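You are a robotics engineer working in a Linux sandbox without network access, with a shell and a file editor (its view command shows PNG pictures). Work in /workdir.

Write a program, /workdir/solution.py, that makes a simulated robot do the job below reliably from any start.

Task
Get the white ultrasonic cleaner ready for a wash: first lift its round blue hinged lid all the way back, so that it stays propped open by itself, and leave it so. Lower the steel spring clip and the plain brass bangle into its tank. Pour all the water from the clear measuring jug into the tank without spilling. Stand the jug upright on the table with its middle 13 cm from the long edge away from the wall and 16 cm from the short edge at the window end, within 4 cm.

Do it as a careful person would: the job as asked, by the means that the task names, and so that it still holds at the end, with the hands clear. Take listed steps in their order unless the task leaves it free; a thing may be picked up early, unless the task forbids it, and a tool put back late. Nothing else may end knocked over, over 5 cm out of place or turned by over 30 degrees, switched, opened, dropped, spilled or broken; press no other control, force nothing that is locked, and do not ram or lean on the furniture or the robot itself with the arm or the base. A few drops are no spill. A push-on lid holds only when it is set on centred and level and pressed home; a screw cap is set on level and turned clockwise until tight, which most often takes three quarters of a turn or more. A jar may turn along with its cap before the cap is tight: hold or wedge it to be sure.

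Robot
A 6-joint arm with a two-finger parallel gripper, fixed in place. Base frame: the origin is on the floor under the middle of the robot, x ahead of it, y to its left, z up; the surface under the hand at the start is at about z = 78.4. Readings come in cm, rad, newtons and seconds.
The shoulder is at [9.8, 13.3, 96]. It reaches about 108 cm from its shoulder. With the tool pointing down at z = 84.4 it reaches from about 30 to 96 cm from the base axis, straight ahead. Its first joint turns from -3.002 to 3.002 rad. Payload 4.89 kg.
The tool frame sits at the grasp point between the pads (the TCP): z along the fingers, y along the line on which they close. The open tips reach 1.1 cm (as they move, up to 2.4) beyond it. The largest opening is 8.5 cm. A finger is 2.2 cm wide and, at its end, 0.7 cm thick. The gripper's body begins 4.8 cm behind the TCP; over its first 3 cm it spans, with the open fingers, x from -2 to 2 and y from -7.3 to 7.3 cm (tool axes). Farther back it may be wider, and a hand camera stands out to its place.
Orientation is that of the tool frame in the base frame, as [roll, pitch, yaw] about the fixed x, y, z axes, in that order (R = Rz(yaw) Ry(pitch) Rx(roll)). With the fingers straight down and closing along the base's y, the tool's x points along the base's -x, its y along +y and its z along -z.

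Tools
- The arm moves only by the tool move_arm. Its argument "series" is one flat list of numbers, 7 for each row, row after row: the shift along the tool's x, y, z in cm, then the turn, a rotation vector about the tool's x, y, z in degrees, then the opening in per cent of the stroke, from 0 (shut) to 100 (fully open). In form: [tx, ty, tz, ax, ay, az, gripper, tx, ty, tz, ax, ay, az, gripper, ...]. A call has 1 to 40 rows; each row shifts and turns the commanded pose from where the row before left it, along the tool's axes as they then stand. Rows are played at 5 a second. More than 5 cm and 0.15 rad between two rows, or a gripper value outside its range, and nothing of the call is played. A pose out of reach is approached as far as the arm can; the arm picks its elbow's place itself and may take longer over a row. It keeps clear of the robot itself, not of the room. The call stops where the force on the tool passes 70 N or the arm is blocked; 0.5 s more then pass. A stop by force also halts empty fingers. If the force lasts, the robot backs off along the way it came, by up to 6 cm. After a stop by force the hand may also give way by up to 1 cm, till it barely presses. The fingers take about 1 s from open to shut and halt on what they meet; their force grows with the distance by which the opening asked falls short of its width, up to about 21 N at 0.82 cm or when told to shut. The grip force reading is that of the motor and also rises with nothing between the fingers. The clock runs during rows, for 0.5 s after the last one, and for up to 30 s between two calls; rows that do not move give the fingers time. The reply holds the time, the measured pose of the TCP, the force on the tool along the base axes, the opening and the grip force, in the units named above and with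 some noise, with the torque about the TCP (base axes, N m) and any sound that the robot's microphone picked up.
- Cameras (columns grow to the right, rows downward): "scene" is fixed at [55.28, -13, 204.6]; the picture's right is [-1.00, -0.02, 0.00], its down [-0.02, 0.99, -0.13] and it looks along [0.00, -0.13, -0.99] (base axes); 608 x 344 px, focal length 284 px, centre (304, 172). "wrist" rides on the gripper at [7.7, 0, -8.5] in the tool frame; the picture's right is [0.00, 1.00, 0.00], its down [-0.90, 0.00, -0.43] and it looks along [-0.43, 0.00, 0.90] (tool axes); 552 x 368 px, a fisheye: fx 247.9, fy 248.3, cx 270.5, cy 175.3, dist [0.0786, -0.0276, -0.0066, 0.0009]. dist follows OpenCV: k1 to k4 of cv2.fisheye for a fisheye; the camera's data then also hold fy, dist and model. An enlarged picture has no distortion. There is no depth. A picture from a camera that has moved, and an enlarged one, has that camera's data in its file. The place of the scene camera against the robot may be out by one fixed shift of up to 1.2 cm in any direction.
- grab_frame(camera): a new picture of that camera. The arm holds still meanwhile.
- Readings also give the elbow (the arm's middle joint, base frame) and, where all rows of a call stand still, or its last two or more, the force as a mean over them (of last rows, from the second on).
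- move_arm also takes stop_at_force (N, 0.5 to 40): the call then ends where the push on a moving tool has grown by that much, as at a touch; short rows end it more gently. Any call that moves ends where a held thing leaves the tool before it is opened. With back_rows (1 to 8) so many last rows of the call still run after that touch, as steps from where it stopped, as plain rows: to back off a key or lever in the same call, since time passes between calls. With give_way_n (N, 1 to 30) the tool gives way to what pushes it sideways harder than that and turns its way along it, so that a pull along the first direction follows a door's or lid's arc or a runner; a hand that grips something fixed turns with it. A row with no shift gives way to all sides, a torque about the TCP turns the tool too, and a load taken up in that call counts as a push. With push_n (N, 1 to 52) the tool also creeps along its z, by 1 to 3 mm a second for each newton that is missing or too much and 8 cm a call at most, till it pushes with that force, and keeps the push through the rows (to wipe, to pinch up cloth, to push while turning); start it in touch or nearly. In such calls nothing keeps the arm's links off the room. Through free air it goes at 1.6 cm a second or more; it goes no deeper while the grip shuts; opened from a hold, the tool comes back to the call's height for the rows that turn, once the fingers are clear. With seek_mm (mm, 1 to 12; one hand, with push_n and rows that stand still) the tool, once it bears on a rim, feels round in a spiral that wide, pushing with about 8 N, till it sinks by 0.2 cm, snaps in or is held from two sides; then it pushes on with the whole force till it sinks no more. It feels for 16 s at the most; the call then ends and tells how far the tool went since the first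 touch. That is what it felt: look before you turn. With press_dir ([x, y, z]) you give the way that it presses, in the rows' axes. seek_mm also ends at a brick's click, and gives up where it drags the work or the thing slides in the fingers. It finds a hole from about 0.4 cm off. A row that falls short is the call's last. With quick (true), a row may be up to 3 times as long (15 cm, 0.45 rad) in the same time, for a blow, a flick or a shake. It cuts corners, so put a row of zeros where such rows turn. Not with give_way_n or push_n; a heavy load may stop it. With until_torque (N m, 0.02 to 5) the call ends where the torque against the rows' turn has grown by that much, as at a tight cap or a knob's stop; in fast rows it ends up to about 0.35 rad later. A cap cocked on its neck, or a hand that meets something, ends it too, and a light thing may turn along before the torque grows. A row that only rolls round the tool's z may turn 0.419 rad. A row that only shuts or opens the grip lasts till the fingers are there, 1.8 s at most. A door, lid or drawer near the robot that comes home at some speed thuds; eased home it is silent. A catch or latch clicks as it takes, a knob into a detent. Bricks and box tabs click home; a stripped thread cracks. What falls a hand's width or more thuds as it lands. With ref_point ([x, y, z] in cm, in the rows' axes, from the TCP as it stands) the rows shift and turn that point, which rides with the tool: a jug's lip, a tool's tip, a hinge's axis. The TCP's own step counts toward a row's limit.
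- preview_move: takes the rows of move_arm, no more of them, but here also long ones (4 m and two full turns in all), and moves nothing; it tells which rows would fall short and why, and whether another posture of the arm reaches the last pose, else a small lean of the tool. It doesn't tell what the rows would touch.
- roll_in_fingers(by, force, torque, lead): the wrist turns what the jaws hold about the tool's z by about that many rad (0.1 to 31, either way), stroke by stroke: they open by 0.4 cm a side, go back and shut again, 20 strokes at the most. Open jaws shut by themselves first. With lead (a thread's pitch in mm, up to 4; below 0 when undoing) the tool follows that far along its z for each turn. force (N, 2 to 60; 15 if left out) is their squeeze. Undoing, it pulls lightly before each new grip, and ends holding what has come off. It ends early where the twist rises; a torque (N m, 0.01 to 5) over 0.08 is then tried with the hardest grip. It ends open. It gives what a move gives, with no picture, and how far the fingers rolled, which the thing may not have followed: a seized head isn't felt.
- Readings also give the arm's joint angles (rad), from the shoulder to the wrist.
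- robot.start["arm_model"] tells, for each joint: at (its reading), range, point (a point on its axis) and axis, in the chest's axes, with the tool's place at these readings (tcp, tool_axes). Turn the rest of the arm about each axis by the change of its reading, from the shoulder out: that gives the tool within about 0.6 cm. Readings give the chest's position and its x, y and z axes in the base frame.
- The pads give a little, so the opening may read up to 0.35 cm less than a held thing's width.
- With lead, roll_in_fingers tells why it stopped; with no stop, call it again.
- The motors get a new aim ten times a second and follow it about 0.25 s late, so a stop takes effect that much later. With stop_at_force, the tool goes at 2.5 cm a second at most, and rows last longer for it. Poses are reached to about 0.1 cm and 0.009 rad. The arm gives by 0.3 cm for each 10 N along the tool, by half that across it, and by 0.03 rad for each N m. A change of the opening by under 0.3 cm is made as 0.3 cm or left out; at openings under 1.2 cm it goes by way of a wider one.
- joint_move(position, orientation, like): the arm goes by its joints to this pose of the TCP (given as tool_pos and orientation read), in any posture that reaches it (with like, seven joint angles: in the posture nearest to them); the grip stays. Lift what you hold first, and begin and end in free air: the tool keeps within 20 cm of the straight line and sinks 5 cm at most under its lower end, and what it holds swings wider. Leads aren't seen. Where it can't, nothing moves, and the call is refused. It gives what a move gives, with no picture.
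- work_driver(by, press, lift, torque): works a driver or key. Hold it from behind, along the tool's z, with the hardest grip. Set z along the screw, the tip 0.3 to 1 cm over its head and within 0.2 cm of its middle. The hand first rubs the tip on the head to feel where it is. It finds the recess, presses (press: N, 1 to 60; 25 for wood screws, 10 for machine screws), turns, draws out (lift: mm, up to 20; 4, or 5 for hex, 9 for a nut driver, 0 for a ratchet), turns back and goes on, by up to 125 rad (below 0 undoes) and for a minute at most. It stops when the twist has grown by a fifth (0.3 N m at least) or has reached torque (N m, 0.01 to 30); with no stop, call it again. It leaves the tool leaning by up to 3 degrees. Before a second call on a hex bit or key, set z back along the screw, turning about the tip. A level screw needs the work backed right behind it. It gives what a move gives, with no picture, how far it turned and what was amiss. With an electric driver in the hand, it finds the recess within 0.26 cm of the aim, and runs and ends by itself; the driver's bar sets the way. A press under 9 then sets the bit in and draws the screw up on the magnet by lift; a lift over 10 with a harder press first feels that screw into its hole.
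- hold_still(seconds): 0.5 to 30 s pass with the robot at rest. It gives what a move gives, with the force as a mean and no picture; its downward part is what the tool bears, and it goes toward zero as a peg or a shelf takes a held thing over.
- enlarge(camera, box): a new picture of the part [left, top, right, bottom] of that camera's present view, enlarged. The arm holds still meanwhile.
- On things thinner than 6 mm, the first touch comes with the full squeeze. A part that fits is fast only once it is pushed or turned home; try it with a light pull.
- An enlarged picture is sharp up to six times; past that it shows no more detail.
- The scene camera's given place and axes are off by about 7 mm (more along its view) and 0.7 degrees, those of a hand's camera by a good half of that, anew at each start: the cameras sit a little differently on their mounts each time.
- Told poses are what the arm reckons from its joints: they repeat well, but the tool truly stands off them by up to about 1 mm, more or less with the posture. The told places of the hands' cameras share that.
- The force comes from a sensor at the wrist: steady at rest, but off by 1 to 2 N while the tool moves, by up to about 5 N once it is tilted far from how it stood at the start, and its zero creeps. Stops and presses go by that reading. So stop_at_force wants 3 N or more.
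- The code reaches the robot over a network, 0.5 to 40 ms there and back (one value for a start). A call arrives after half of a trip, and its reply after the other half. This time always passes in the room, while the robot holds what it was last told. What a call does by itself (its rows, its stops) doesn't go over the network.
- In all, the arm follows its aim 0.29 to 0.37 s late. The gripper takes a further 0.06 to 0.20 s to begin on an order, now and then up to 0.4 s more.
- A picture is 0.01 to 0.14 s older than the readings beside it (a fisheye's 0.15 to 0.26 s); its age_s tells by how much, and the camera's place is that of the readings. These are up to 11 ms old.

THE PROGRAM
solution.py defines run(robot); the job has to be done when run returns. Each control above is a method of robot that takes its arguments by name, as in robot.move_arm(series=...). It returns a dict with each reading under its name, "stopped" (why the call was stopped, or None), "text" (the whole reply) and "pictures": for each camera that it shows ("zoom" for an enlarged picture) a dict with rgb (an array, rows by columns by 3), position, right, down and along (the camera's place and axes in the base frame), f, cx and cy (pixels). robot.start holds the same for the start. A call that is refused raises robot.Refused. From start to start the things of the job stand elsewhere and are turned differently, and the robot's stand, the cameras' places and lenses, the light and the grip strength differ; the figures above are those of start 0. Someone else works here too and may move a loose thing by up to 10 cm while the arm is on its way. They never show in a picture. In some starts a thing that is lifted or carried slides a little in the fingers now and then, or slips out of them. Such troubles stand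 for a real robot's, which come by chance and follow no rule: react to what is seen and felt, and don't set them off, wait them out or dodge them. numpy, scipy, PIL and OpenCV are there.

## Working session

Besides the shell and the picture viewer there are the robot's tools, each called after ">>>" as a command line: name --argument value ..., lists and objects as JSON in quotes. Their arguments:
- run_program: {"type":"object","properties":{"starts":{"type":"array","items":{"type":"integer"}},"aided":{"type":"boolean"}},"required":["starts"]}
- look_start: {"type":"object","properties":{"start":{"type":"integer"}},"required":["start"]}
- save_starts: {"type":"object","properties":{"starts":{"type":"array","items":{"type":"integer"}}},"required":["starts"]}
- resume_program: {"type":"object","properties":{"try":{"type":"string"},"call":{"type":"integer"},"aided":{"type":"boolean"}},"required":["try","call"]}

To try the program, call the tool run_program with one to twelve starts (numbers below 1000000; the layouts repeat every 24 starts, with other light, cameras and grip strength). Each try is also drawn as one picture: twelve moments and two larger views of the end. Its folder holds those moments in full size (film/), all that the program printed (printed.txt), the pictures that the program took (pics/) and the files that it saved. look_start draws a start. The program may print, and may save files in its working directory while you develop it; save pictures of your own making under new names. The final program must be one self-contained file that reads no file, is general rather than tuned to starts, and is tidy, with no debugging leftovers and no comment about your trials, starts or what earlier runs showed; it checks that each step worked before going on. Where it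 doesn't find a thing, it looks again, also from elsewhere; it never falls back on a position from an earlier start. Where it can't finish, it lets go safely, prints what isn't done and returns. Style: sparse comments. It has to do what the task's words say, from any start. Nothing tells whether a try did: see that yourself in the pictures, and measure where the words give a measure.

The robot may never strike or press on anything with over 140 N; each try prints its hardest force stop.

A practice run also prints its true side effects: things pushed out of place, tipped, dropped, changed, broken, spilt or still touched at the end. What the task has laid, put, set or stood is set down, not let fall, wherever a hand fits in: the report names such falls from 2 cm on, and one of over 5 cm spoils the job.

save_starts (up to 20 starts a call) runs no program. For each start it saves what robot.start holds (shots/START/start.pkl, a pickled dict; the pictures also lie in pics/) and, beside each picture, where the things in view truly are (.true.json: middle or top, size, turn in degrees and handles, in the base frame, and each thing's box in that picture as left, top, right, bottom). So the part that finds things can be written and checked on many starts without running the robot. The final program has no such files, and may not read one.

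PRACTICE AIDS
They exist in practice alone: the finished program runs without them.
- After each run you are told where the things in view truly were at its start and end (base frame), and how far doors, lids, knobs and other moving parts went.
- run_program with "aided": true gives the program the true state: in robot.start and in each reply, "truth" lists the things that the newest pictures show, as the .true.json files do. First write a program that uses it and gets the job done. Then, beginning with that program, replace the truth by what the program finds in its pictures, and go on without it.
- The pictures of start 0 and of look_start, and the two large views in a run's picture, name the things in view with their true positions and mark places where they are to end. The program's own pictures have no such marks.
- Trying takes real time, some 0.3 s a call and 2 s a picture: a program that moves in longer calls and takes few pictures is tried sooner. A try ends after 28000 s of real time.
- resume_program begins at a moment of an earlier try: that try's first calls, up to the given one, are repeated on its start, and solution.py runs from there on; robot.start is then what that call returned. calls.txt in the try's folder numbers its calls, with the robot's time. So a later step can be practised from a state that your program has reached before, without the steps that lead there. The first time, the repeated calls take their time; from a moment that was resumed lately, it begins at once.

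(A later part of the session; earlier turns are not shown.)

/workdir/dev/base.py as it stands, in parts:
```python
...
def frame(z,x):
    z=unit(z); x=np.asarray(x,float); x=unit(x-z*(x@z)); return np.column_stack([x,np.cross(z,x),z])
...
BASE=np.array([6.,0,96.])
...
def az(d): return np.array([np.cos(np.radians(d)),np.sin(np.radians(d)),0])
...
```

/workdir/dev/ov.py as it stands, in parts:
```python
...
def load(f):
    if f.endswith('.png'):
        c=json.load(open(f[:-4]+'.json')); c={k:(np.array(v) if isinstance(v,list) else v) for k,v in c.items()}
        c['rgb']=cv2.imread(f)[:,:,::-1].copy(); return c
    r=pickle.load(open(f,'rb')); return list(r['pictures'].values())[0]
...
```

View /workdir/pics/a.png

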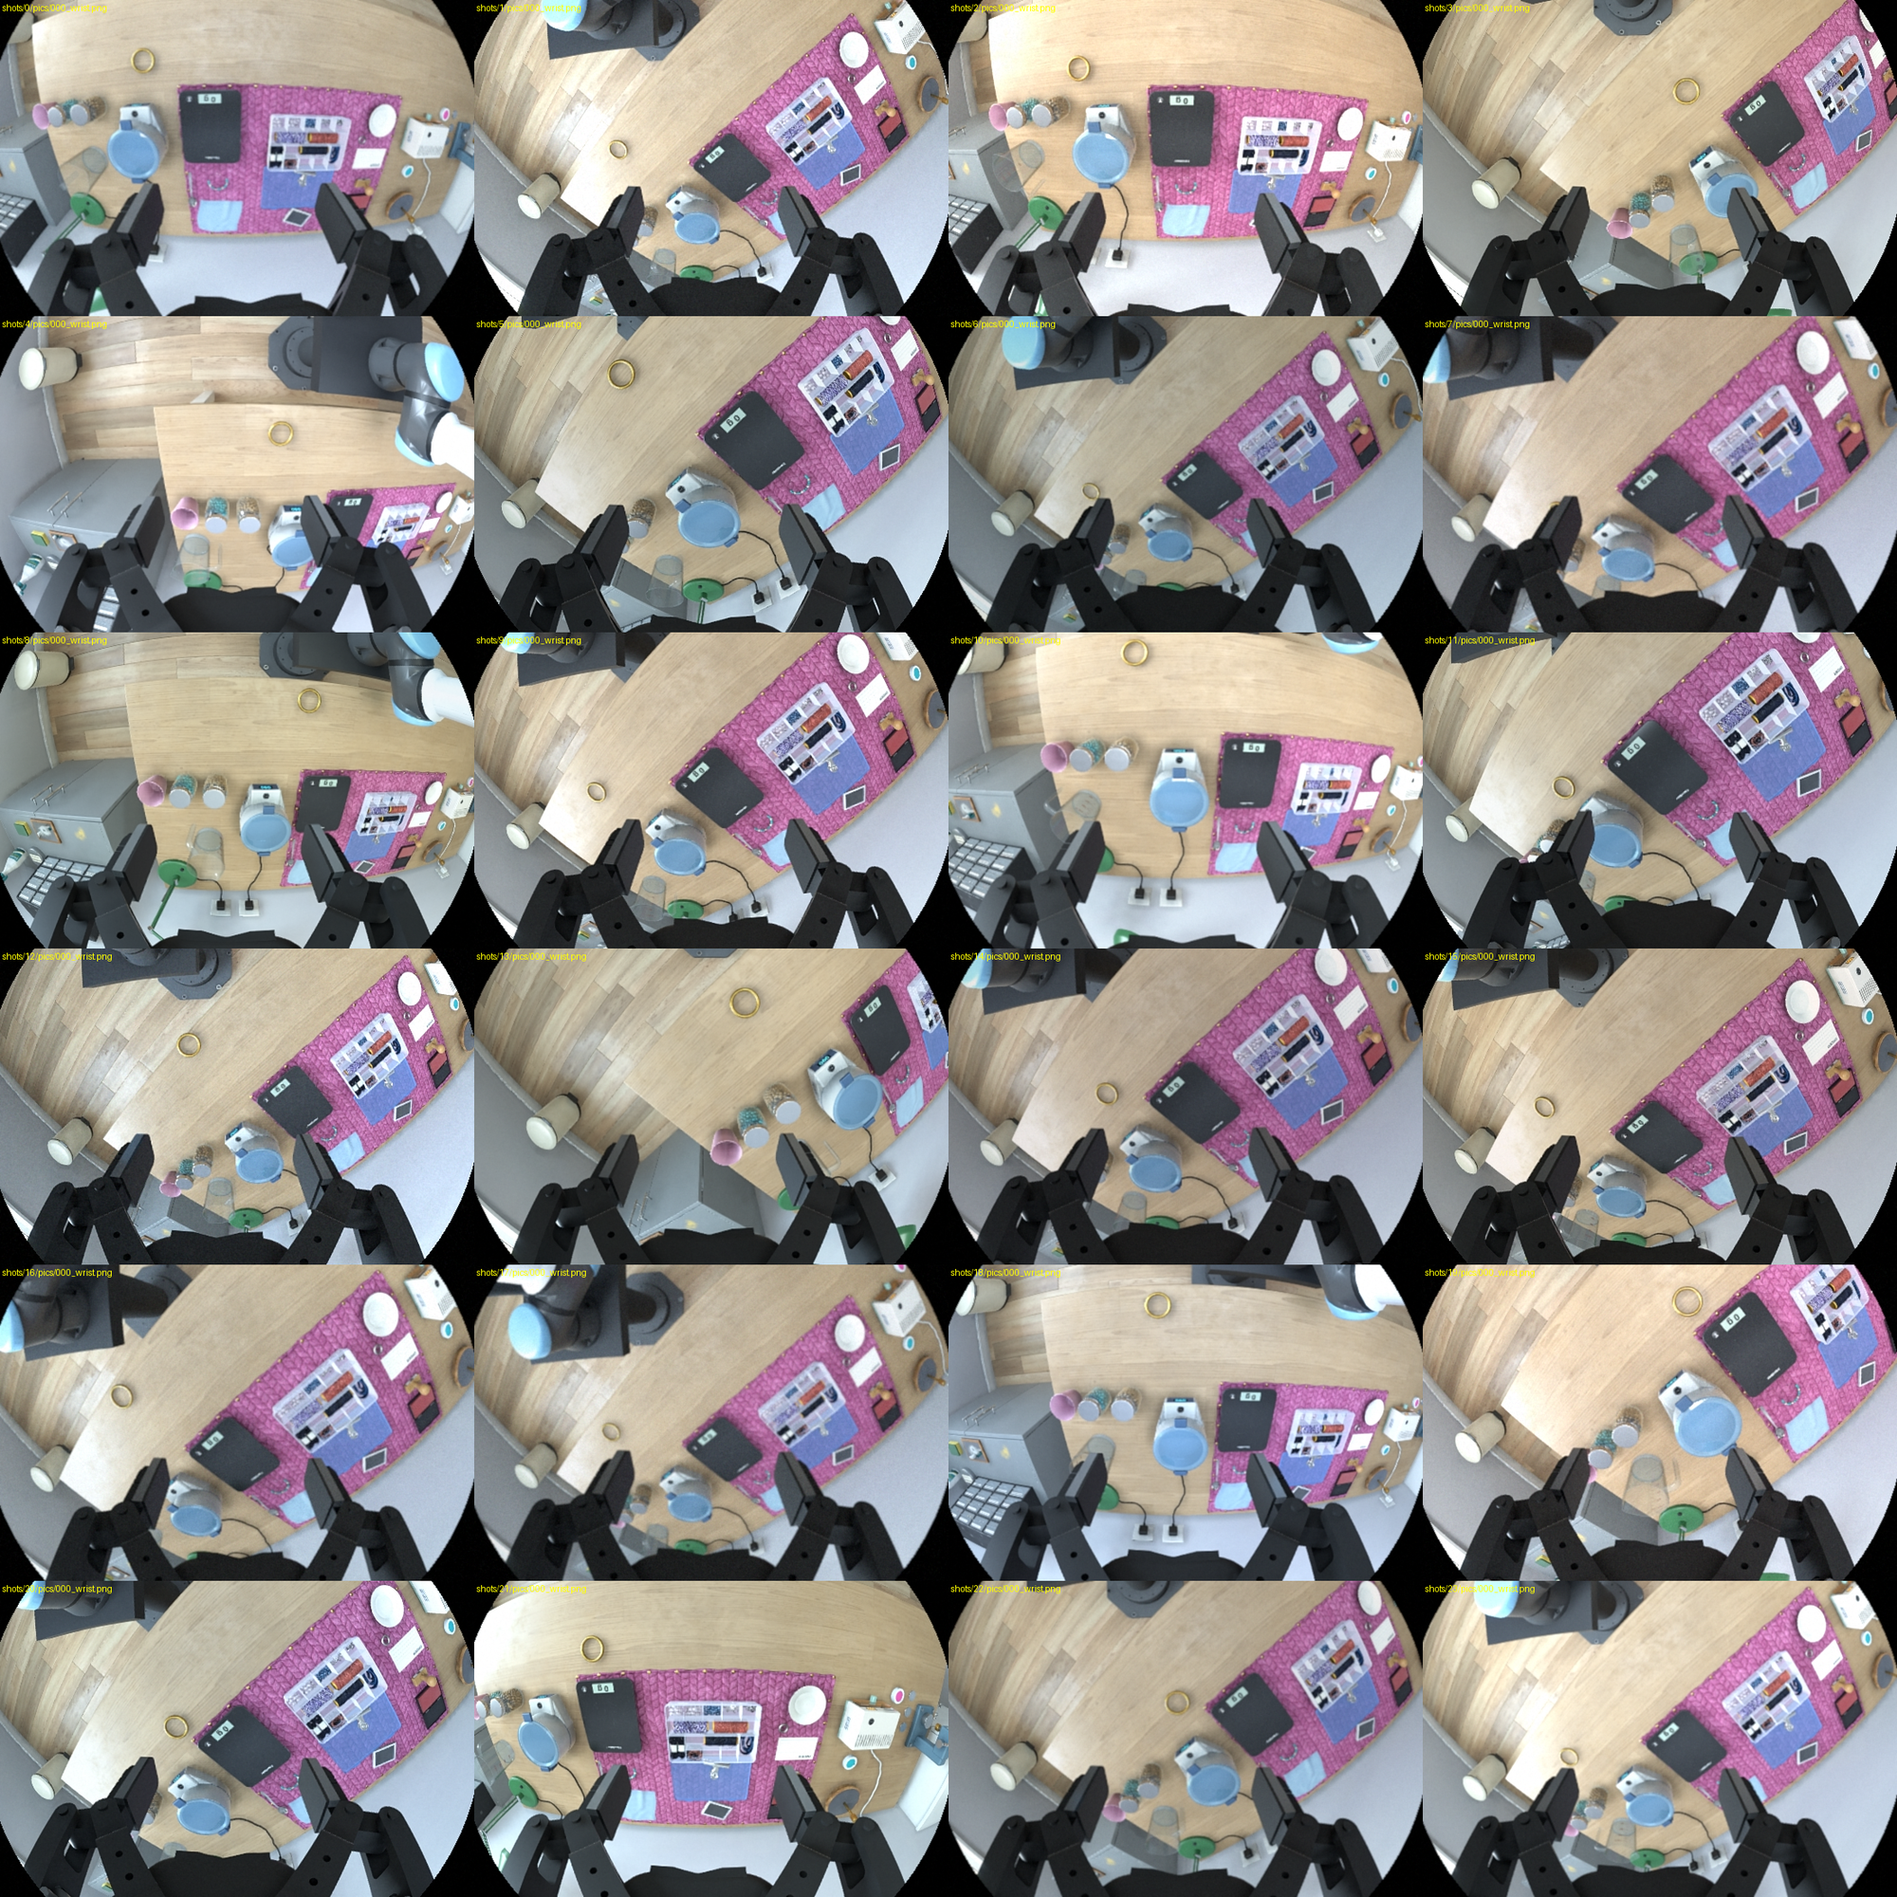

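```bash
cd /workdir && df -h . | tail -1; du -sh runs/*; ls runs/008_start0 runs/008_start0/pics | head -50; cat runs/008_start0/pics/001*.json | head -c 900; python - <<'E'
import pickle,numpy as np,json
np.set_printoptions(precision=2,suppress=True,linewidth=200)
exec(open('dev/base.py').read())
for s in range(24):
    d=pickle.load(open(f'shots/{s}/start.pkl','rb'))
    T={}
    for c in ('scene','wrist'):
        for t in json.load(open(f'shots/{s}/pics/000_{c}.true.json'))['things']: T[t['name']]=t
    tb=T['work table']; u=az(tb['yaw']+90); v=np.cross(UP,u); o=np.array(tb['centre'])-42.5*u-90*v
    f=lambda p:np.array([(np.array(p)-o)@u,(np.array(p)-o)@v])
    R=Rot.from_euler('xyz',d['orientation']).as_matrix(); w=d['pictures']['wrist']
    J=T.get('water jug')
    print(s,tb['yaw']+90,'J1',f(BASE),'tcp',f(d['tool_pos']),d['tool_pos'][2],'ch',d['chest position'][2],'mount',R.T@(np.array(w['position'])-d['tool_pos']),round(w['f']),'ban',f(T['brass bangle']['centre']),'jug',J and (f(J['centre']),round((J['yaw']-tb['yaw']-90+360)%360-180)))
print(d.keys())
E
```

```text
/dev/vda        252G  1.6G   80G   2% /
676K	runs/002_start1
21M	runs/004_start0
35M	runs/005_start0
9.7M	runs/006_start0
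13M	runs/007_start0
28M	runs/008_start0
30M	runs/008_start7
28M	runs/008_start8
runs/008_start0:
ban0.pkl
ban1.pkl
calls.txt
clip0.pkl
clip1.pkl
clip2.pkl
clip3.pkl
clip4.pkl
film
film.png
jug0.pkl
jug1.pkl
jug2.pkl
jug3.pkl
lid0.pkl
lid1.pkl
lid2.pkl
lid3.pkl
lid4.pkl
lid5.pkl
lid6.pkl
pics
printed.txt
solution.py

runs/008_start0/pics:
000_scene.json
000_scene.png
000_wrist.json
000_wrist.png
003_zoom.json
003_zoom.png
007_zoom.json
007_zoom.png
010_zoom.json
010_zoom.png
014_zoom.json
014_zoom.png
017_zoom.json
017_zoom.png
021_zoom.json
021_zoom.png
025_zoom.json
025_zoom.png
030_zoom.json
030_zoom.png
034_zoom.json
034_zoom.png
039_zoom.json
0 0.0 J1 [-14.  65.] tcp [25.88 67.56] 128.62 ch 96.0 mount [ 7.7  -0.03 -8.41] 248 ban [19.5 43.1] jug (array([50.5, 19.3]), 117)
1 45.0 J1 [-20.72  70.77] tcp [13.94 75.23] 129.99 ch 96.01 mount [ 7.7   0.02 -8.44] 248 ban [ 7.29 39.51] jug (array([51.27, 10.1 ]), -33)
2 0.0 J1 [-14.  70.] tcp [26.58 61.29] 126.47 ch 95.99 mount [ 7.76 -0.01 -8.42] 248 ban [21.2 33.6] jug (array([48. , 11.9]), -156)
3 45.0 J1 [-25.74  60.8 ] tcp [ 9.08 45.69] 124.49 ch 96.0 mount [ 7.67 -0.07 -8.4 ] 248 ban [15.56 50.05] jug (array([52.4 , 17.03]), -48)
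4 0.0 J1 [-14.  65.] tcp [-1.13 21.43] 124.5 ch 96.0 mount [ 7.73  0.03 -8.44] 248 ban [ 8.  34.5] jug (array([48.4,  9.2]), -76)
5 45.0 J1 [-20.79  65.75] tcp [23.   59.51] 120.39 ch 96.01 mount [ 7.74  0.01 -8.41] 248 ban [ 4.03 51.11] jug (array([52.4 , 13.07]), -77)
6 45.0 J1 [-20.79  65.75] tcp [13.4  75.67] 129.83 ch 96.0 mount [ 7.63 -0.03 -8.38] 248 ban [12.45 31.52] jug (array([51.69,  6.42]), -5)
7 45.0 J1 [-20.79  60.8 ] tcp [18.05 76.25] 119.11 ch 96.0 mount [ 7.68  0.02 -8.43] 248 ban [19.66 33.79] jug (array([51.98, 17.88]), -66)
8 0.0 J1 [-14.  70.] tcp [10.74 30.66] 130.04 ch 96.0 mount [ 7.64 -0.04 -8.4 ] 248 ban [ 5.8 52.6] jug (array([52.1, 21.9]), 29)
9 45.0 J1 [-20.79  65.75] tcp [22.24 73.46] 125.13 ch 96.0 mount [ 7.71  0.01 -8.42] 248 ban [12.38 33.15] jug (array([52.97, 13.92]), -150)
10 0.0 J1 [-14.  65.] tcp [22.5  41.12] 127.47 ch 96.0 mount [ 7.72 -0.07 -8.41] 248 ban [ 5.9 29.6] jug (array([48.4,  9.9]), 46)
11 45.0 J1 [-20.79  65.75] tcp [29.69 70.29] 120.17 ch 95.99 mount [ 7.72  0.07 -8.38] 248 ban [24.12 38.66] jug (array([48.86, 11.51]), -11)
12 45.0 J1 [-25.74  65.75] tcp [ 8.02 62.38] 129.55 ch 95.98 mount [ 7.68  0.07 -8.39] 248 ban [ 2.76 51.39] jug (array([47.52, 18.37]), -78)
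13 45.0 J1 [-25.81  60.73] tcp [ 7.62 23.54] 119.69 ch 96.01 mount [ 7.66  0.07 -8.43] 248 ban [ 8.28 35.27] jug (array([52.33, 20.21]), -101)
14 45.0 J1 [-20.72  60.73] tcp [21.85 72.7 ] 123.48 ch 96.03 mount [ 7.69 -0.02 -8.45] 248 ban [18.6  45.88] jug (array([52.97, 13.92]), 93)
15 45.0 J1 [-25.74  70.7 ] tcp [17.02 81.42] 121.01 ch 95.99 mount [ 7.74 -0.02 -8.43] 248 ban [ 8.13 44.6 ] jug (array([46.39, 10.87]), -5)
16 45.0 J1 [-20.79  60.8 ] tcp [19.09 80.93] 119.28 ch 95.99 mount [ 7.74 -0.02 -8.4 ] 248 ban [ 4.53 52.74] jug (array([43.77,  9.11]), -90)
17 45.0 J1 [-20.72  60.73] tcp [10.75 80.13] 128.54 ch 95.99 mount [ 7.72  0.02 -8.45] 248 ban [ 7.36 38.59] jug (array([50.99,  8.97]), -30)
18 0.0 J1 [-14.  70.] tcp [17.32 40.71] 128.44 ch 96.0 mount [ 7.75 -0.05 -8.43] 248 ban [ 5.6 35.1] jug (array([50.5, 14. ]), 176)
19 45.0 J1 [-20.79  65.75] tcp [24.19 43.22] 120.22 ch 95.99 mount [ 7.67  0.03 -8.43] 248 ban [20.72 56.62] jug (array([46.74, 18.87]), -103)
20 45.0 J1 [-20.79  65.75] tcp [20.63 74.9 ] 121.06 ch 96.01 mount [ 7.63 -0.01 -8.43] 248 ban [21.22 52.59] jug (array([54.1 ,  7.69]), -59)
21 0.0 J1 [-14.  75.] tcp [25.6  88.13] 122.53 ch 95.99 mount [ 7.69 -0.06 -8.41] 248 ban [20.2 58.9] jug (array([50.8,  9.4]), -10)
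22 45.0 J1 [-25.74  65.75] tcp [13.94 56.56] 126.32 ch 96.0 mount [ 7.74  0.02 -8.43] 248 ban [20.86 48.28] jug (array([48.58, 15.47]), -88)
23 45.0 J1 [-20.79  65.75] tcp [13.74 71.68] 127.81 ch 96.0 mount [ 7.62  0.   -8.44] 248 ban [14.29 30.96] jug (array([48.02, 18.16]), 38)
dict_keys(['stopped', 'text', 't', 'tool_pos', 'orientation', 'ft_force', 'torque', 'opening', 'grip_force', 'joint angles', 'elbow', 'chest position', 'chest axes', 'pictures', 'arm_model'])cat: 'runs/008_start0/pics/001*.json': No such file or directory
```

```bash
mkdir -p /workdir/src && cd /workdir && cat > src/a_geo.py <<'E'
"""Gets the ultrasonic cleaner ready for a wash.

Lengths are in cm and angles in degrees, save the arm's joints. Poses are 4x4 matrices in the base frame.
"""
import itertools

import cv2
import numpy as np
from scipy.optimize import least_squares
from scipy.spatial.transform import Rotation

X, Y, Z = np.eye(3)
TABLE = 78.0
JUG_GOAL = (13.0, 16.0)

# The cleaner's frame lies on the table under the tank's middle, x toward the hinge.
LID_RADIUS, LID_HEIGHT, LID_SWING = 7.62, 10.9, 102.0
HINGE = np.array([8.1, 0.0, 11.1])
TANK_RADIUS, TANK_RIM, TANK_FLOOR = 6.15, 10.7, 4.4
# The jug's frame lies at the middle of its foot, x toward the spout.
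JUG_HEIGHT, JUG_RIM, JUG_FOOT, JUG_LIP = 14.4, 5.95, 5.1, 7.2
BANGLE_RADIUS = 3.05

FINGERTIP = 2.4
CAMERA_PLACE = np.array([7.7, 0.0, -8.5])
CAMERA_TILT = 25.5


class Failed(Exception):
    """A step could not be done."""


# ---------------------------------------------------------------- geometry

def unit(v):
    return np.asarray(v, float) / np.linalg.norm(v)


def wrap(angle):
    return (angle + 180.0) % 360.0 - 180.0


def bearing(v):
    return np.degrees(np.arctan2(v[1], v[0]))


def shift(x=0.0, y=0.0, z=0.0):
    pose = np.eye(4)
    pose[:3, 3] = x, y, z
    return pose


def spin(axis, angle):
    pose = np.eye(4)
    pose[:3, :3] = Rotation.from_rotvec(np.radians(angle) * np.asarray(axis)).as_matrix()
    return pose


def flat(x, y, z, yaw):
    return shift(x, y, z) @ spin(Z, yaw)


def downward(x, y, z, yaw):
    """The tool pointing straight down, with its camera toward the bearing yaw."""
    return flat(x, y, z, yaw) @ spin(X, 180)


def place(pose):
    return pose[:3, 3]


def yaw_of(pose):
    return bearing(pose[:3, 0])


def apply(pose, points):
    return np.asarray(points, float) @ pose[:3, :3].T + place(pose)


def inverse(pose):
    return np.linalg.inv(pose)


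def at_height(pose, z):
    return shift(z=z - pose[2, 3]) @ pose


def apart(a, b):
    return np.linalg.norm(place(a)[:2] - place(b)[:2])


def rotvec(a, b):
    return Rotation.from_matrix(a[:3, :3].T @ b[:3, :3]).as_rotvec()


def between(a, b, step, turn):
    """Evenly spaced poses after a, up to and including b."""
    way, swing = place(b) - place(a), np.degrees(rotvec(a, b))
    count = int(np.ceil(max(np.linalg.norm(way) / step, np.linalg.norm(swing) / turn, 1e-6)))
    return [shift(*way * k / count) @ a @ spin(swing, k / count) for k in range(1, count + 1)]


# ---------------------------------------------------------------- the arm

UPPER_ARM, FOREARM, WRIST_SIDE, WRIST_LINK, HAND_LENGTH = 42.5, 39.2, 13.4, 10.0, 24.2
SHOULDER = np.array([6.0, 0.0, 96.0])
JOINT_LOW = np.array([-2.9, -1.6, 0.2, -1.05, 0.2, -2.95])
JOINT_HIGH = np.array([2.9, 1.9, 2.82, 4.65, 2.9, 2.95])
# Balls that cover the hand: their place in the tool frame, and radius.
HAND_BALLS = np.array([[0, 1.8, -1, 1.5], [0, -1.8, -1, 1.5], [0, 4.4, -6.6, 2.4], [0, -4.4, -6.6, 2.4],
                       [0, 0, -12, 4.6], [0, 0, -17, 4.6], [0, 0, -25, 6.5], [7.7, 0, -10, 3.2]])


def joints_for(pose):
    """The joint angles that reach a tool pose, or None."""
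    x, y, z = pose[:3, :3].T
    wrist = place(pose) - HAND_LENGTH * z - SHOULDER
    span = np.hypot(wrist[0], wrist[1])
    if span < WRIST_SIDE + 1:
        return None
    q1 = np.arctan2(wrist[1], wrist[0]) - np.arcsin(WRIST_SIDE / span)
    ahead, left = np.array([np.cos(q1), np.sin(q1), 0]), np.array([-np.sin(q1), np.cos(q1), 0])
    pitch = np.arctan2(-z @ ahead, -z[2])
    link = np.cos(pitch) * ahead - np.sin(pitch) * Z
    out, up = (wrist - WRIST_LINK * link) @ ahead, (wrist - WRIST_LINK * link)[2]
    bend = (out ** 2 + up ** 2 - UPPER_ARM ** 2 - FOREARM ** 2) / (2 * UPPER_ARM * FOREARM)
    if abs(bend) > 1:
        return None
    q3 = np.arccos(bend)
    q2 = np.arctan2(out, up) - np.arctan2(FOREARM * np.sin(q3), UPPER_ARM + FOREARM * bend)
    q4 = (q2 + q3 - pitch + 1.3) % (2 * np.pi) - 1.3
    return np.array([q1, q2, q3, q4, np.arccos(np.clip(z @ left, -1, 1)), np.arctan2(y @ link, -x @ link)])


def slack(poses):
    """How far the joints stay from their limits along a dense path; negative where it can't be followed."""
    joints = [joints_for(pose) for pose in poses]
    if any(q is None for q in joints):
        return -1.0
    joints = np.array(joints)
    if len(joints) > 1 and np.abs(np.diff(joints, axis=0)).max() > 2.0:
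        return -1.0
    return float(np.minimum(joints - JOINT_LOW, JOINT_HIGH - joints).min())


def reach(pose):
    return np.linalg.norm(place(pose)[:2] - SHOULDER[:2])


def outward(point):
    return bearing(np.asarray(point)[:2] - SHOULDER[:2])
E
cat > dev/k1.py <<'E'
exec(open('/workdir/src/a_geo.py').read())
np.set_printoptions(precision=2,suppress=True,linewidth=200)
def jug_grasp(phi,beta,side,depth=2.0):
    # pinch on the rim at bearing phi; closing axis radial; beta leans the wrist along the tangent
    return spin(Z,phi)@shift(JUG_RIM-0.06*depth,0,JUG_HEIGHT-depth)@spin(Y,3.5)@spin(X,beta)@downward(0,0,0,90*side)
def pour(cl,d,th):
    back=np.interp(th,[0,55],[5,2.5]); z=np.interp(th,[0,30,55,75],[27,22,16.5,13.5])
    return cl@shift(-.7)@spin(Z,d)@shift(-back,0,z)@spin(Y,th)@shift(-JUG_LIP,0,-JUG_HEIGHT)
if __name__=='__main__':
  for (ju,jv) in [(-14,65),(-14,75),(-20.8,60.8),(-20.8,70.8),(-25.8,60.8),(-25.8,70.8)]:
    cl=flat(6+43-ju,41-jv,78,0)
    print(ju,jv)
    for s in (1,-1):
      for lean in (20,30):
        for cam in (1,-1):
          G=jug_grasp(90*s,-lean*s,cam*s)
          out=[]
          for d in (-15,0,15):
            P=[pour(cl,90*s+d,t)@G for t in range(0,111,5)]
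            Q=np.array([joints_for(p) for p in P]); out.append('%5.2f q5 %.2f..%.2f dq %.2f'%(slack(P),Q[:,4].min(),Q[:,4].max(),abs(np.diff(Q,axis=0)).max()))
          print('  s',s,'lean',lean,'zx %.2f camx %.2f'%(G[0,2],G[0,0]),out)
E
python dev/k1.py
```

```text
-14 65
  s 1 lean 20 zx 0.34 camx -0.94 ['-1.00 q5 1.27..3.09 dq 5.37', '-1.00 q5 1.32..2.77 dq 6.07', '-1.00 q5 1.38..2.41 dq 6.18']
  s 1 lean 20 zx 0.34 camx 0.94 ['-0.19 q5 1.27..3.09 dq 0.91', ' 0.13 q5 1.32..2.77 dq 0.23', ' 0.25 q5 1.38..2.41 dq 0.16']
  s 1 lean 30 zx 0.50 camx -0.87 ['-0.06 q5 1.16..2.96 dq 0.09', ' 0.17 q5 1.24..2.73 dq 0.20', '-0.02 q5 1.32..2.39 dq 0.16']
  s 1 lean 30 zx 0.50 camx 0.87 ['-0.06 q5 1.16..2.96 dq 0.09', ' 0.17 q5 1.24..2.73 dq 0.20', ' 0.51 q5 1.32..2.39 dq 0.16']
  s -1 lean 20 zx 0.34 camx -0.94 [' 0.48 q5 0.68..1.92 dq 0.13', ' 0.69 q5 0.89..1.88 dq 0.11', ' 0.76 q5 1.10..1.80 dq 0.11']
  s -1 lean 20 zx 0.34 camx 0.94 ['-0.17 q5 0.68..1.92 dq 0.13', '-0.17 q5 0.89..1.88 dq 0.11', '-0.17 q5 1.10..1.80 dq 0.11']
  s -1 lean 30 zx 0.50 camx -0.87 [' 0.50 q5 0.70..2.10 dq 0.12', ' 0.71 q5 0.91..2.06 dq 0.11', ' 0.70 q5 1.11..1.95 dq 0.11']
  s -1 lean 30 zx 0.50 camx 0.87 [' 0.04 q5 0.70..2.10 dq 0.12', '-0.03 q5 0.91..2.06 dq 0.11', '-0.08 q5 1.11..1.95 dq 0.11']
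-14 75
  s 1 lean 20 zx 0.34 camx -0.94 ['-1.00 q5 1.29..2.91 dq 5.94', '-1.00 q5 1.34..2.58 dq 6.14', '-1.00 q5 1.40..2.21 dq 6.22']
  s 1 lean 20 zx 0.34 camx 0.94 ['-0.01 q5 1.29..2.91 dq 0.34', ' 0.32 q5 1.34..2.58 dq 0.17', ' 0.29 q5 1.40..2.21 dq 0.16']
  s 1 lean 30 zx 0.50 camx -0.87 [' 0.05 q5 1.19..2.85 dq 0.21', ' 0.06 q5 1.27..2.55 dq 0.17', '-0.08 q5 1.36..2.20 dq 0.15']
  s 1 lean 30 zx 0.50 camx 0.87 [' 0.05 q5 1.19..2.85 dq 0.21', ' 0.35 q5 1.27..2.55 dq 0.17', ' 0.36 q5 1.36..2.20 dq 0.15']
  s -1 lean 20 zx 0.34 camx -0.94 [' 0.56 q5 0.76..1.90 dq 0.13', ' 0.64 q5 0.97..1.84 dq 0.11', ' 0.27 q5 1.18..1.74 dq 0.12']
  s -1 lean 20 zx 0.34 camx 0.94 ['-0.17 q5 0.76..1.90 dq 0.13', '-0.17 q5 0.97..1.84 dq 0.11', '-0.17 q5 1.18..1.74 dq 0.12']
  s -1 lean 30 zx 0.50 camx -0.87 [' 0.58 q5 0.78..2.08 dq 0.12', ' 0.72 q5 0.99..2.01 dq 0.11', ' 0.40 q5 1.19..1.87 dq 0.12']
  s -1 lean 30 zx 0.50 camx 0.87 [' 0.01 q5 0.78..2.08 dq 0.12', '-0.05 q5 0.99..2.01 dq 0.11', '-0.10 q5 1.19..1.87 dq 0.12']
-20.8 60.8
  s 1 lean 20 zx 0.34 camx -0.94 ['-0.20 q5 1.25..3.10 dq 1.45', '-1.00 q5 1.29..2.89 dq 5.97', '-1.00 q5 1.35..2.55 dq 6.15']
  s 1 lean 20 zx 0.34 camx 0.94 ['-0.20 q5 1.25..3.10 dq 1.45', ' 0.01 q5 1.29..2.89 dq 0.31', ' 0.35 q5 1.35..2.55 dq 0.17']
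  s 1 lean 30 zx 0.50 camx -0.87 ['-0.06 q5 1.12..2.96 dq 0.14', ' 0.07 q5 1.19..2.83 dq 0.21', ' 0.04 q5 1.28..2.53 dq 0.17']
  s 1 lean 30 zx 0.50 camx 0.87 ['-0.06 q5 1.12..2.96 dq 0.14', ' 0.07 q5 1.19..2.83 dq 0.21', ' 0.37 q5 1.28..2.53 dq 0.17']
  s -1 lean 20 zx 0.34 camx -0.94 [' 0.35 q5 0.55..1.92 dq 0.16', ' 0.58 q5 0.78..1.90 dq 0.12', ' 0.59 q5 0.99..1.83 dq 0.11']
  s -1 lean 20 zx 0.34 camx 0.94 ['-0.17 q5 0.55..1.92 dq 0.16', '-0.17 q5 0.78..1.90 dq 0.12', '-0.17 q5 0.99..1.83 dq 0.11']
  s -1 lean 30 zx 0.50 camx -0.87 [' 0.38 q5 0.58..2.10 dq 0.15', ' 0.59 q5 0.79..2.08 dq 0.12', ' 0.68 q5 1.00..2.00 dq 0.11']
  s -1 lean 30 zx 0.50 camx 0.87 [' 0.10 q5 0.58..2.10 dq 0.15', ' 0.00 q5 0.79..2.08 dq 0.12', '-0.06 q5 1.00..2.00 dq 0.11']
-20.8 70.8
  s 1 lean 20 zx 0.34 camx -0.94 ['-1.00 q5 1.26..3.03 dq 5.69', '-1.00 q5 1.31..2.71 dq 6.10', '-1.00 q5 1.37..2.36 dq 6.19']
  s 1 lean 20 zx 0.34 camx 0.94 ['-0.13 q5 1.26..3.03 dq 0.59', ' 0.19 q5 1.31..2.71 dq 0.20', ' 0.40 q5 1.37..2.36 dq 0.15']
  s 1 lean 30 zx 0.50 camx -0.87 ['-0.03 q5 1.15..2.93 dq 0.17', ' 0.15 q5 1.23..2.68 dq 0.19', '-0.04 q5 1.31..2.34 dq 0.19']
  s 1 lean 30 zx 0.50 camx 0.87 ['-0.03 q5 1.15..2.93 dq 0.17', ' 0.22 q5 1.23..2.68 dq 0.19', ' 0.19 q5 1.31..2.34 dq 0.19']
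  s -1 lean 20 zx 0.34 camx -0.94 [' 0.44 q5 0.64..1.91 dq 0.15', ' 0.53 q5 0.87..1.87 dq 0.13', '-0.06 q5 1.08..1.78 dq 0.23']
  s -1 lean 20 zx 0.34 camx 0.94 ['-0.17 q5 0.64..1.91 dq 0.15', '-0.17 q5 0.87..1.87 dq 0.13', '-0.17 q5 1.08..1.78 dq 0.23']
  s -1 lean 30 zx 0.50 camx -0.87 [' 0.47 q5 0.67..2.09 dq 0.14', ' 0.64 q5 0.88..2.04 dq 0.13', ' 0.20 q5 1.09..1.93 dq 0.15']
  s -1 lean 30 zx 0.50 camx 0.87 [' 0.06 q5 0.67..2.09 dq 0.14', '-0.02 q5 0.88..2.04 dq 0.13', '-0.08 q5 1.09..1.93 dq 0.15']
-25.8 60.8
  s 1 lean 20 zx 0.34 camx -0.94 ['-0.19 q5 1.24..3.09 dq 1.31', '-1.00 q5 1.28..2.90 dq 5.95', '-1.00 q5 1.33..2.57 dq 6.15']
  s 1 lean 20 zx 0.34 camx 0.94 ['-0.19 q5 1.24..3.09 dq 1.31', '-0.00 q5 1.28..2.90 dq 0.33', ' 0.33 q5 1.33..2.57 dq 0.17']
  s 1 lean 30 zx 0.50 camx -0.87 ['-0.06 q5 1.11..2.96 dq 0.16', ' 0.06 q5 1.18..2.84 dq 0.21', ' 0.05 q5 1.26..2.55 dq 0.17']
  s 1 lean 30 zx 0.50 camx 0.87 ['-0.06 q5 1.11..2.96 dq 0.16', ' 0.06 q5 1.18..2.84 dq 0.21', ' 0.35 q5 1.26..2.55 dq 0.17']
  s -1 lean 20 zx 0.34 camx -0.94 [' 0.30 q5 0.50..1.92 dq 0.19', ' 0.53 q5 0.73..1.90 dq 0.14', ' 0.26 q5 0.94..1.84 dq 0.14']
  s -1 lean 20 zx 0.34 camx 0.94 ['-0.17 q5 0.50..1.92 dq 0.19', '-0.17 q5 0.73..1.90 dq 0.14', '-0.17 q5 0.94..1.84 dq 0.14']
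  s -1 lean 30 zx 0.50 camx -0.87 [' 0.32 q5 0.52..2.10 dq 0.17', ' 0.55 q5 0.75..2.08 dq 0.14', ' 0.41 q5 0.96..2.00 dq 0.13']
  s -1 lean 30 zx 0.50 camx 0.87 [' 0.14 q5 0.52..2.10 dq 0.17', ' 0.02 q5 0.75..2.08 dq 0.14', '-0.05 q5 0.96..2.00 dq 0.13']
-25.8 70.8
  s 1 lean 20 zx 0.34 camx -0.94 ['-1.00 q5 1.26..3.05 dq 5.59', '-1.00 q5 1.30..2.74 dq 6.08', '-1.00 q5 1.36..2.40 dq 6.19']
  s 1 lean 20 zx 0.34 camx 0.94 ['-0.15 q5 1.26..3.05 dq 0.70', ' 0.16 q5 1.30..2.74 dq 0.21', ' 0.18 q5 1.36..2.40 dq 0.19']Traceback (most recent call last):
  File "/workdir/dev/k1.py", line 20, in <module>
    Q=np.array([joints_for(p) for p in P]); out.append('%5.2f q5 %.2f..%.2f dq %.2f'%(slack(P),Q[:,4].min(),Q[:,4].max(),abs(np.diff(Q,axis=0)).max()))
ValueError: setting an array element with a sequence. The requested array has an inhomogeneous shape after 1 dimensions. The detected shape was (23,) + inhomogeneous part.
```

```bash
cd /workdir && cat > src/b_view.py <<'E'


# ---------------------------------------------------------------- pictures

class View:
    """A picture together with its camera."""

    def __init__(self, picture, correction=np.eye(4)):
        self.lens = {key: picture[key] for key in ("f", "fy", "cx", "cy", "dist", "model") if key in picture}
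        self.told = np.eye(4)
        self.told[:3] = np.column_stack([picture[key] for key in ("right", "down", "along", "position")])
        self.pose = self.told @ correction
        self.image = np.asarray(picture["rgb"], np.float32)

    def project(self, points, pose=None):
        x, y, z = np.moveaxis(apply(inverse(self.pose if pose is None else pose), points), -1, 0)
        lens = self.lens
        if lens.get("model") == "fisheye":
            radius = np.hypot(x, y) + 1e-9
            angle = np.minimum(np.arctan2(radius, z), 1.5)
            scale = angle * np.polyval([*lens["dist"][::-1], 1], angle ** 2) / radius
        else:
            scale = 1 / np.maximum(z, 1e-3)
        return np.stack([lens["cx"] + lens["f"] * x * scale, lens["cy"] + lens.get("fy", lens["f"]) * y * scale], -1)
E
cat > src/d_hand.py <<'E'


# ---------------------------------------------------------------- the hand

CAMERA_MOUNT = shift(*CAMERA_PLACE) @ spin(Y, -CAMERA_TILT) @ spin(Z, 90)


class Hand:
    """Moves the arm along checked paths and takes the wrist camera's pictures."""

    def __init__(self, robot):
        self.robot = robot
        self.grip = 100.0
        self.correction = np.eye(4)
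        self.obstacles = []
        self.fisheye = View(robot.start["pictures"]["wrist"])
        self.note(robot.start)

    def note(self, reply):
        self.pose = shift(*reply["tool_pos"])
        self.pose[:3, :3] = Rotation.from_euler("xyz", reply["orientation"]).as_matrix()
        self.opening, self.stopped = reply["opening"], reply["stopped"]
        return reply

    def follow(self, poses, step=4.5, turn=8.0, **options):
        """Goes through the poses in straight pieces; tells whether it got to the last."""
        path = [self.pose]
        for pose in poses:
            path += between(path[-1], pose, step, turn)
        rows = [[*place(inverse(a) @ b), *np.degrees(rotvec(a, b)), self.grip] for a, b in zip(path, path[1:])]
        for first in range(0, len(rows), 40):
            self.note(self.robot.move_arm(series=np.ravel(rows[first:first + 40]).tolist(), **options))
            if self.stopped:
                return False
        miss = np.linalg.norm(place(self.pose) - place(poses[-1]))
        return miss < 1.0 and np.linalg.norm(rotvec(self.pose, poses[-1])) < 0.06

    def feel(self, pose, force=4.0):
        """Creeps toward the pose; tells whether something was met on the way."""
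        self.follow([pose], step=0.4, stop_at_force=force)
        return bool(self.stopped)

    def set_grip(self, percent):
        self.grip = float(percent)
        self.note(self.robot.move_arm(series=[0.0] * 6 + [self.grip]))
        return self.opening

    def rest(self, seconds=0.5):
        return self.note(self.robot.hold_still(seconds=seconds))

    def clearance(self, poses):
        """The least room between the hand and the known obstacles."""
        centres = np.concatenate([apply(pose, HAND_BALLS[:, :3]) for pose in poses])
        radii = np.tile(HAND_BALLS[:, 3], len(poses))
        room = np.linalg.norm(centres[:, :2] - SHOULDER[:2], axis=1) - 11.0
        for pose, radius, height in self.obstacles:
            local = apply(inverse(pose), centres)
            beside = np.hypot(local[:, 0], local[:, 1]) - radius
            over = np.maximum(local[:, 2] - height, -local[:, 2])
            room = np.minimum(room, np.hypot(np.maximum(beside, 0), np.maximum(over, 0)))
        return float((room - radii).min())

    def allows(self, poses, room=1.0):
        return slack(poses) > 0 and self.clearance(poses) > room

    def route(self, start, goal, height):
        """A path that crosses at the height or above, or None."""
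        a, b = (at_height(pose, max(pose[2, 3], height)) for pose in (start, goal))
        high = [shift(*unit([*(SHOULDER - place(pose))[:2], 0]) * max(0, reach(pose) - 68))
                @ at_height(pose, max(pose[2, 3], TABLE + 36)) for pose in (a, b)]
        for stops in ([a, b], [a, high[1], b], [a, high[0], b], [a, *high, b], [*high]):
            path = [start]
            for stop in stops + [goal]:
                path += sweep(path[-1], stop)
            room = min(1.5, self.clearance([start]) - 0.3, self.clearance([goal]) - 0.3)
            if slack(path[1:]) > min(0, slack([start]) - 0.02) > -1 and self.clearance(path) > room:
                return path[1:]
        return None

    def travel(self, goal, height=TABLE + 21):
        path = self.route(self.pose, goal, height)
        return path is not None and self.follow(path, step=4.9, turn=8.5)

    def glance(self):
        self.rest()
        return View(self.robot.grab_frame(camera="wrist")["pictures"]["wrist"], self.correction)

    def look(self, point, radius):
        """An enlarged picture of what lies within the radius round the point."""
        self.rest()
        camera = self.pose @ CAMERA_MOUNT
        size = self.fisheye.image.shape[1::-1]
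        half = np.clip(self.fisheye.lens["f"] * np.arctan(radius / np.linalg.norm(point - place(camera))), 40, 170)
        middle = np.clip(self.fisheye.project(point, camera), half, np.array(size) - half)
        box = [int(edge) for edge in (*(middle - half), *(middle + half))]
        return View(self.robot.enlarge(camera="wrist", box=box)["pictures"]["zoom"], self.correction)


def sweep(a, b):
    """Like between, but it keeps off the robot's foot and rolls the way that the last joint allows."""
    qa, qb = joints_for(a), joints_for(b)
    if qa is None or qb is None:
        return [b]
    count = int(np.ceil(max(np.linalg.norm(place(b) - place(a)) / 3.5, np.abs(qb - qa).max() / 0.11,
                            np.linalg.norm(rotvec(a, b)) / 0.11, 1)))
    path = []
    for part in np.arange(1, count) / count:
        pose = shift(*part * (place(b) - place(a))) @ a @ spin(np.degrees(rotvec(a, b)), part)
        axis = unit((1 - part) * a[:3, 2] + part * b[:3, 2])
        pose = pose @ spin(np.cross(Z, pose[:3, :3].T @ axis), 0)
        side = unit(np.cross(axis, pose[:3, 0]))
        pose[:3, :3] = np.column_stack([np.cross(side, axis), side, axis])
        short = min(reach(a), reach(b), 42.0) - reach(pose)
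        pose = shift(*unit([*(place(pose) - SHOULDER)[:2], 0]) * max(short, 0)) @ pose
        q = joints_for(pose)
        path.append(pose if q is None else pose @ spin(Z, np.degrees((1 - part) * qa[5] + part * qb[5] - q[5])))
    return path + [b]


def viewpoint(point, distance, yaw, lean=0.0):
    """The tool pose from which the camera, turned toward the bearing yaw, looks at the point.

    With no lean the tool is upright; a lean swings the camera out toward that bearing.
    """
    camera = downward(*point, yaw) @ spin(Y, -lean - CAMERA_TILT) @ shift(z=-distance) @ spin(Z, 90)
    return camera @ inverse(CAMERA_MOUNT)
E
python - <<'E'
import pickle
exec(open('/workdir/src/a_geo.py').read()+open('/workdir/src/b_view.py').read()+open('/workdir/src/d_hand.py').read())
np.set_printoptions(precision=3,suppress=True,linewidth=200)
class R: start=pickle.load(open('/workdir/shots/3/start.pkl','rb'))
h=Hand(R); print(h.pose@CAMERA_MOUNT); print(h.fisheye.pose); print(joints_for(h.pose),R.start['joint angles'])
print(joints_for(h.pose@spin(Z,20)))
print(viewpoint([50,0,78],30,180),viewpoint([50,0,78],30,180,20))
print(R.start['pictures']['wrist'].keys())
E
```

```text
[[  0.      0.903   0.431  33.6  ]
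 [  1.     -0.     -0.001  13.948]
 [ -0.001   0.431  -0.903 132.99 ]
 [  0.      0.      0.      1.   ]]
[[  0.002   0.903   0.43   33.63 ]
 [  1.     -0.001  -0.003  13.88 ]
 [ -0.002   0.43   -0.903 132.89 ]
 [  0.      0.      0.      1.   ]]
[ 0.016 -0.282  1.545  1.263  1.571  0.016] [0.016, -0.283, 0.0, 1.545, 1.264, 1.571, 0.016]
[ 0.016 -0.282  1.545  1.263  1.571  0.365]
[[-1.     0.    -0.    44.785]
 [ 0.     1.     0.    -0.   ]
 [-0.     0.    -1.    96.578]
 [ 0.     0.     0.     1.   ]] [[-0.94   0.     0.342 38.745]
 [ 0.     1.     0.    -0.   ]
 [-0.342  0.    -0.94  93.673]
 [ 0.     0.     0.     1.   ]]
dict_keys(['position', 'right', 'down', 'along', 'f', 'cx', 'cy', 'fy', 'dist', 'model', 'age_s', 'rgb'])
```

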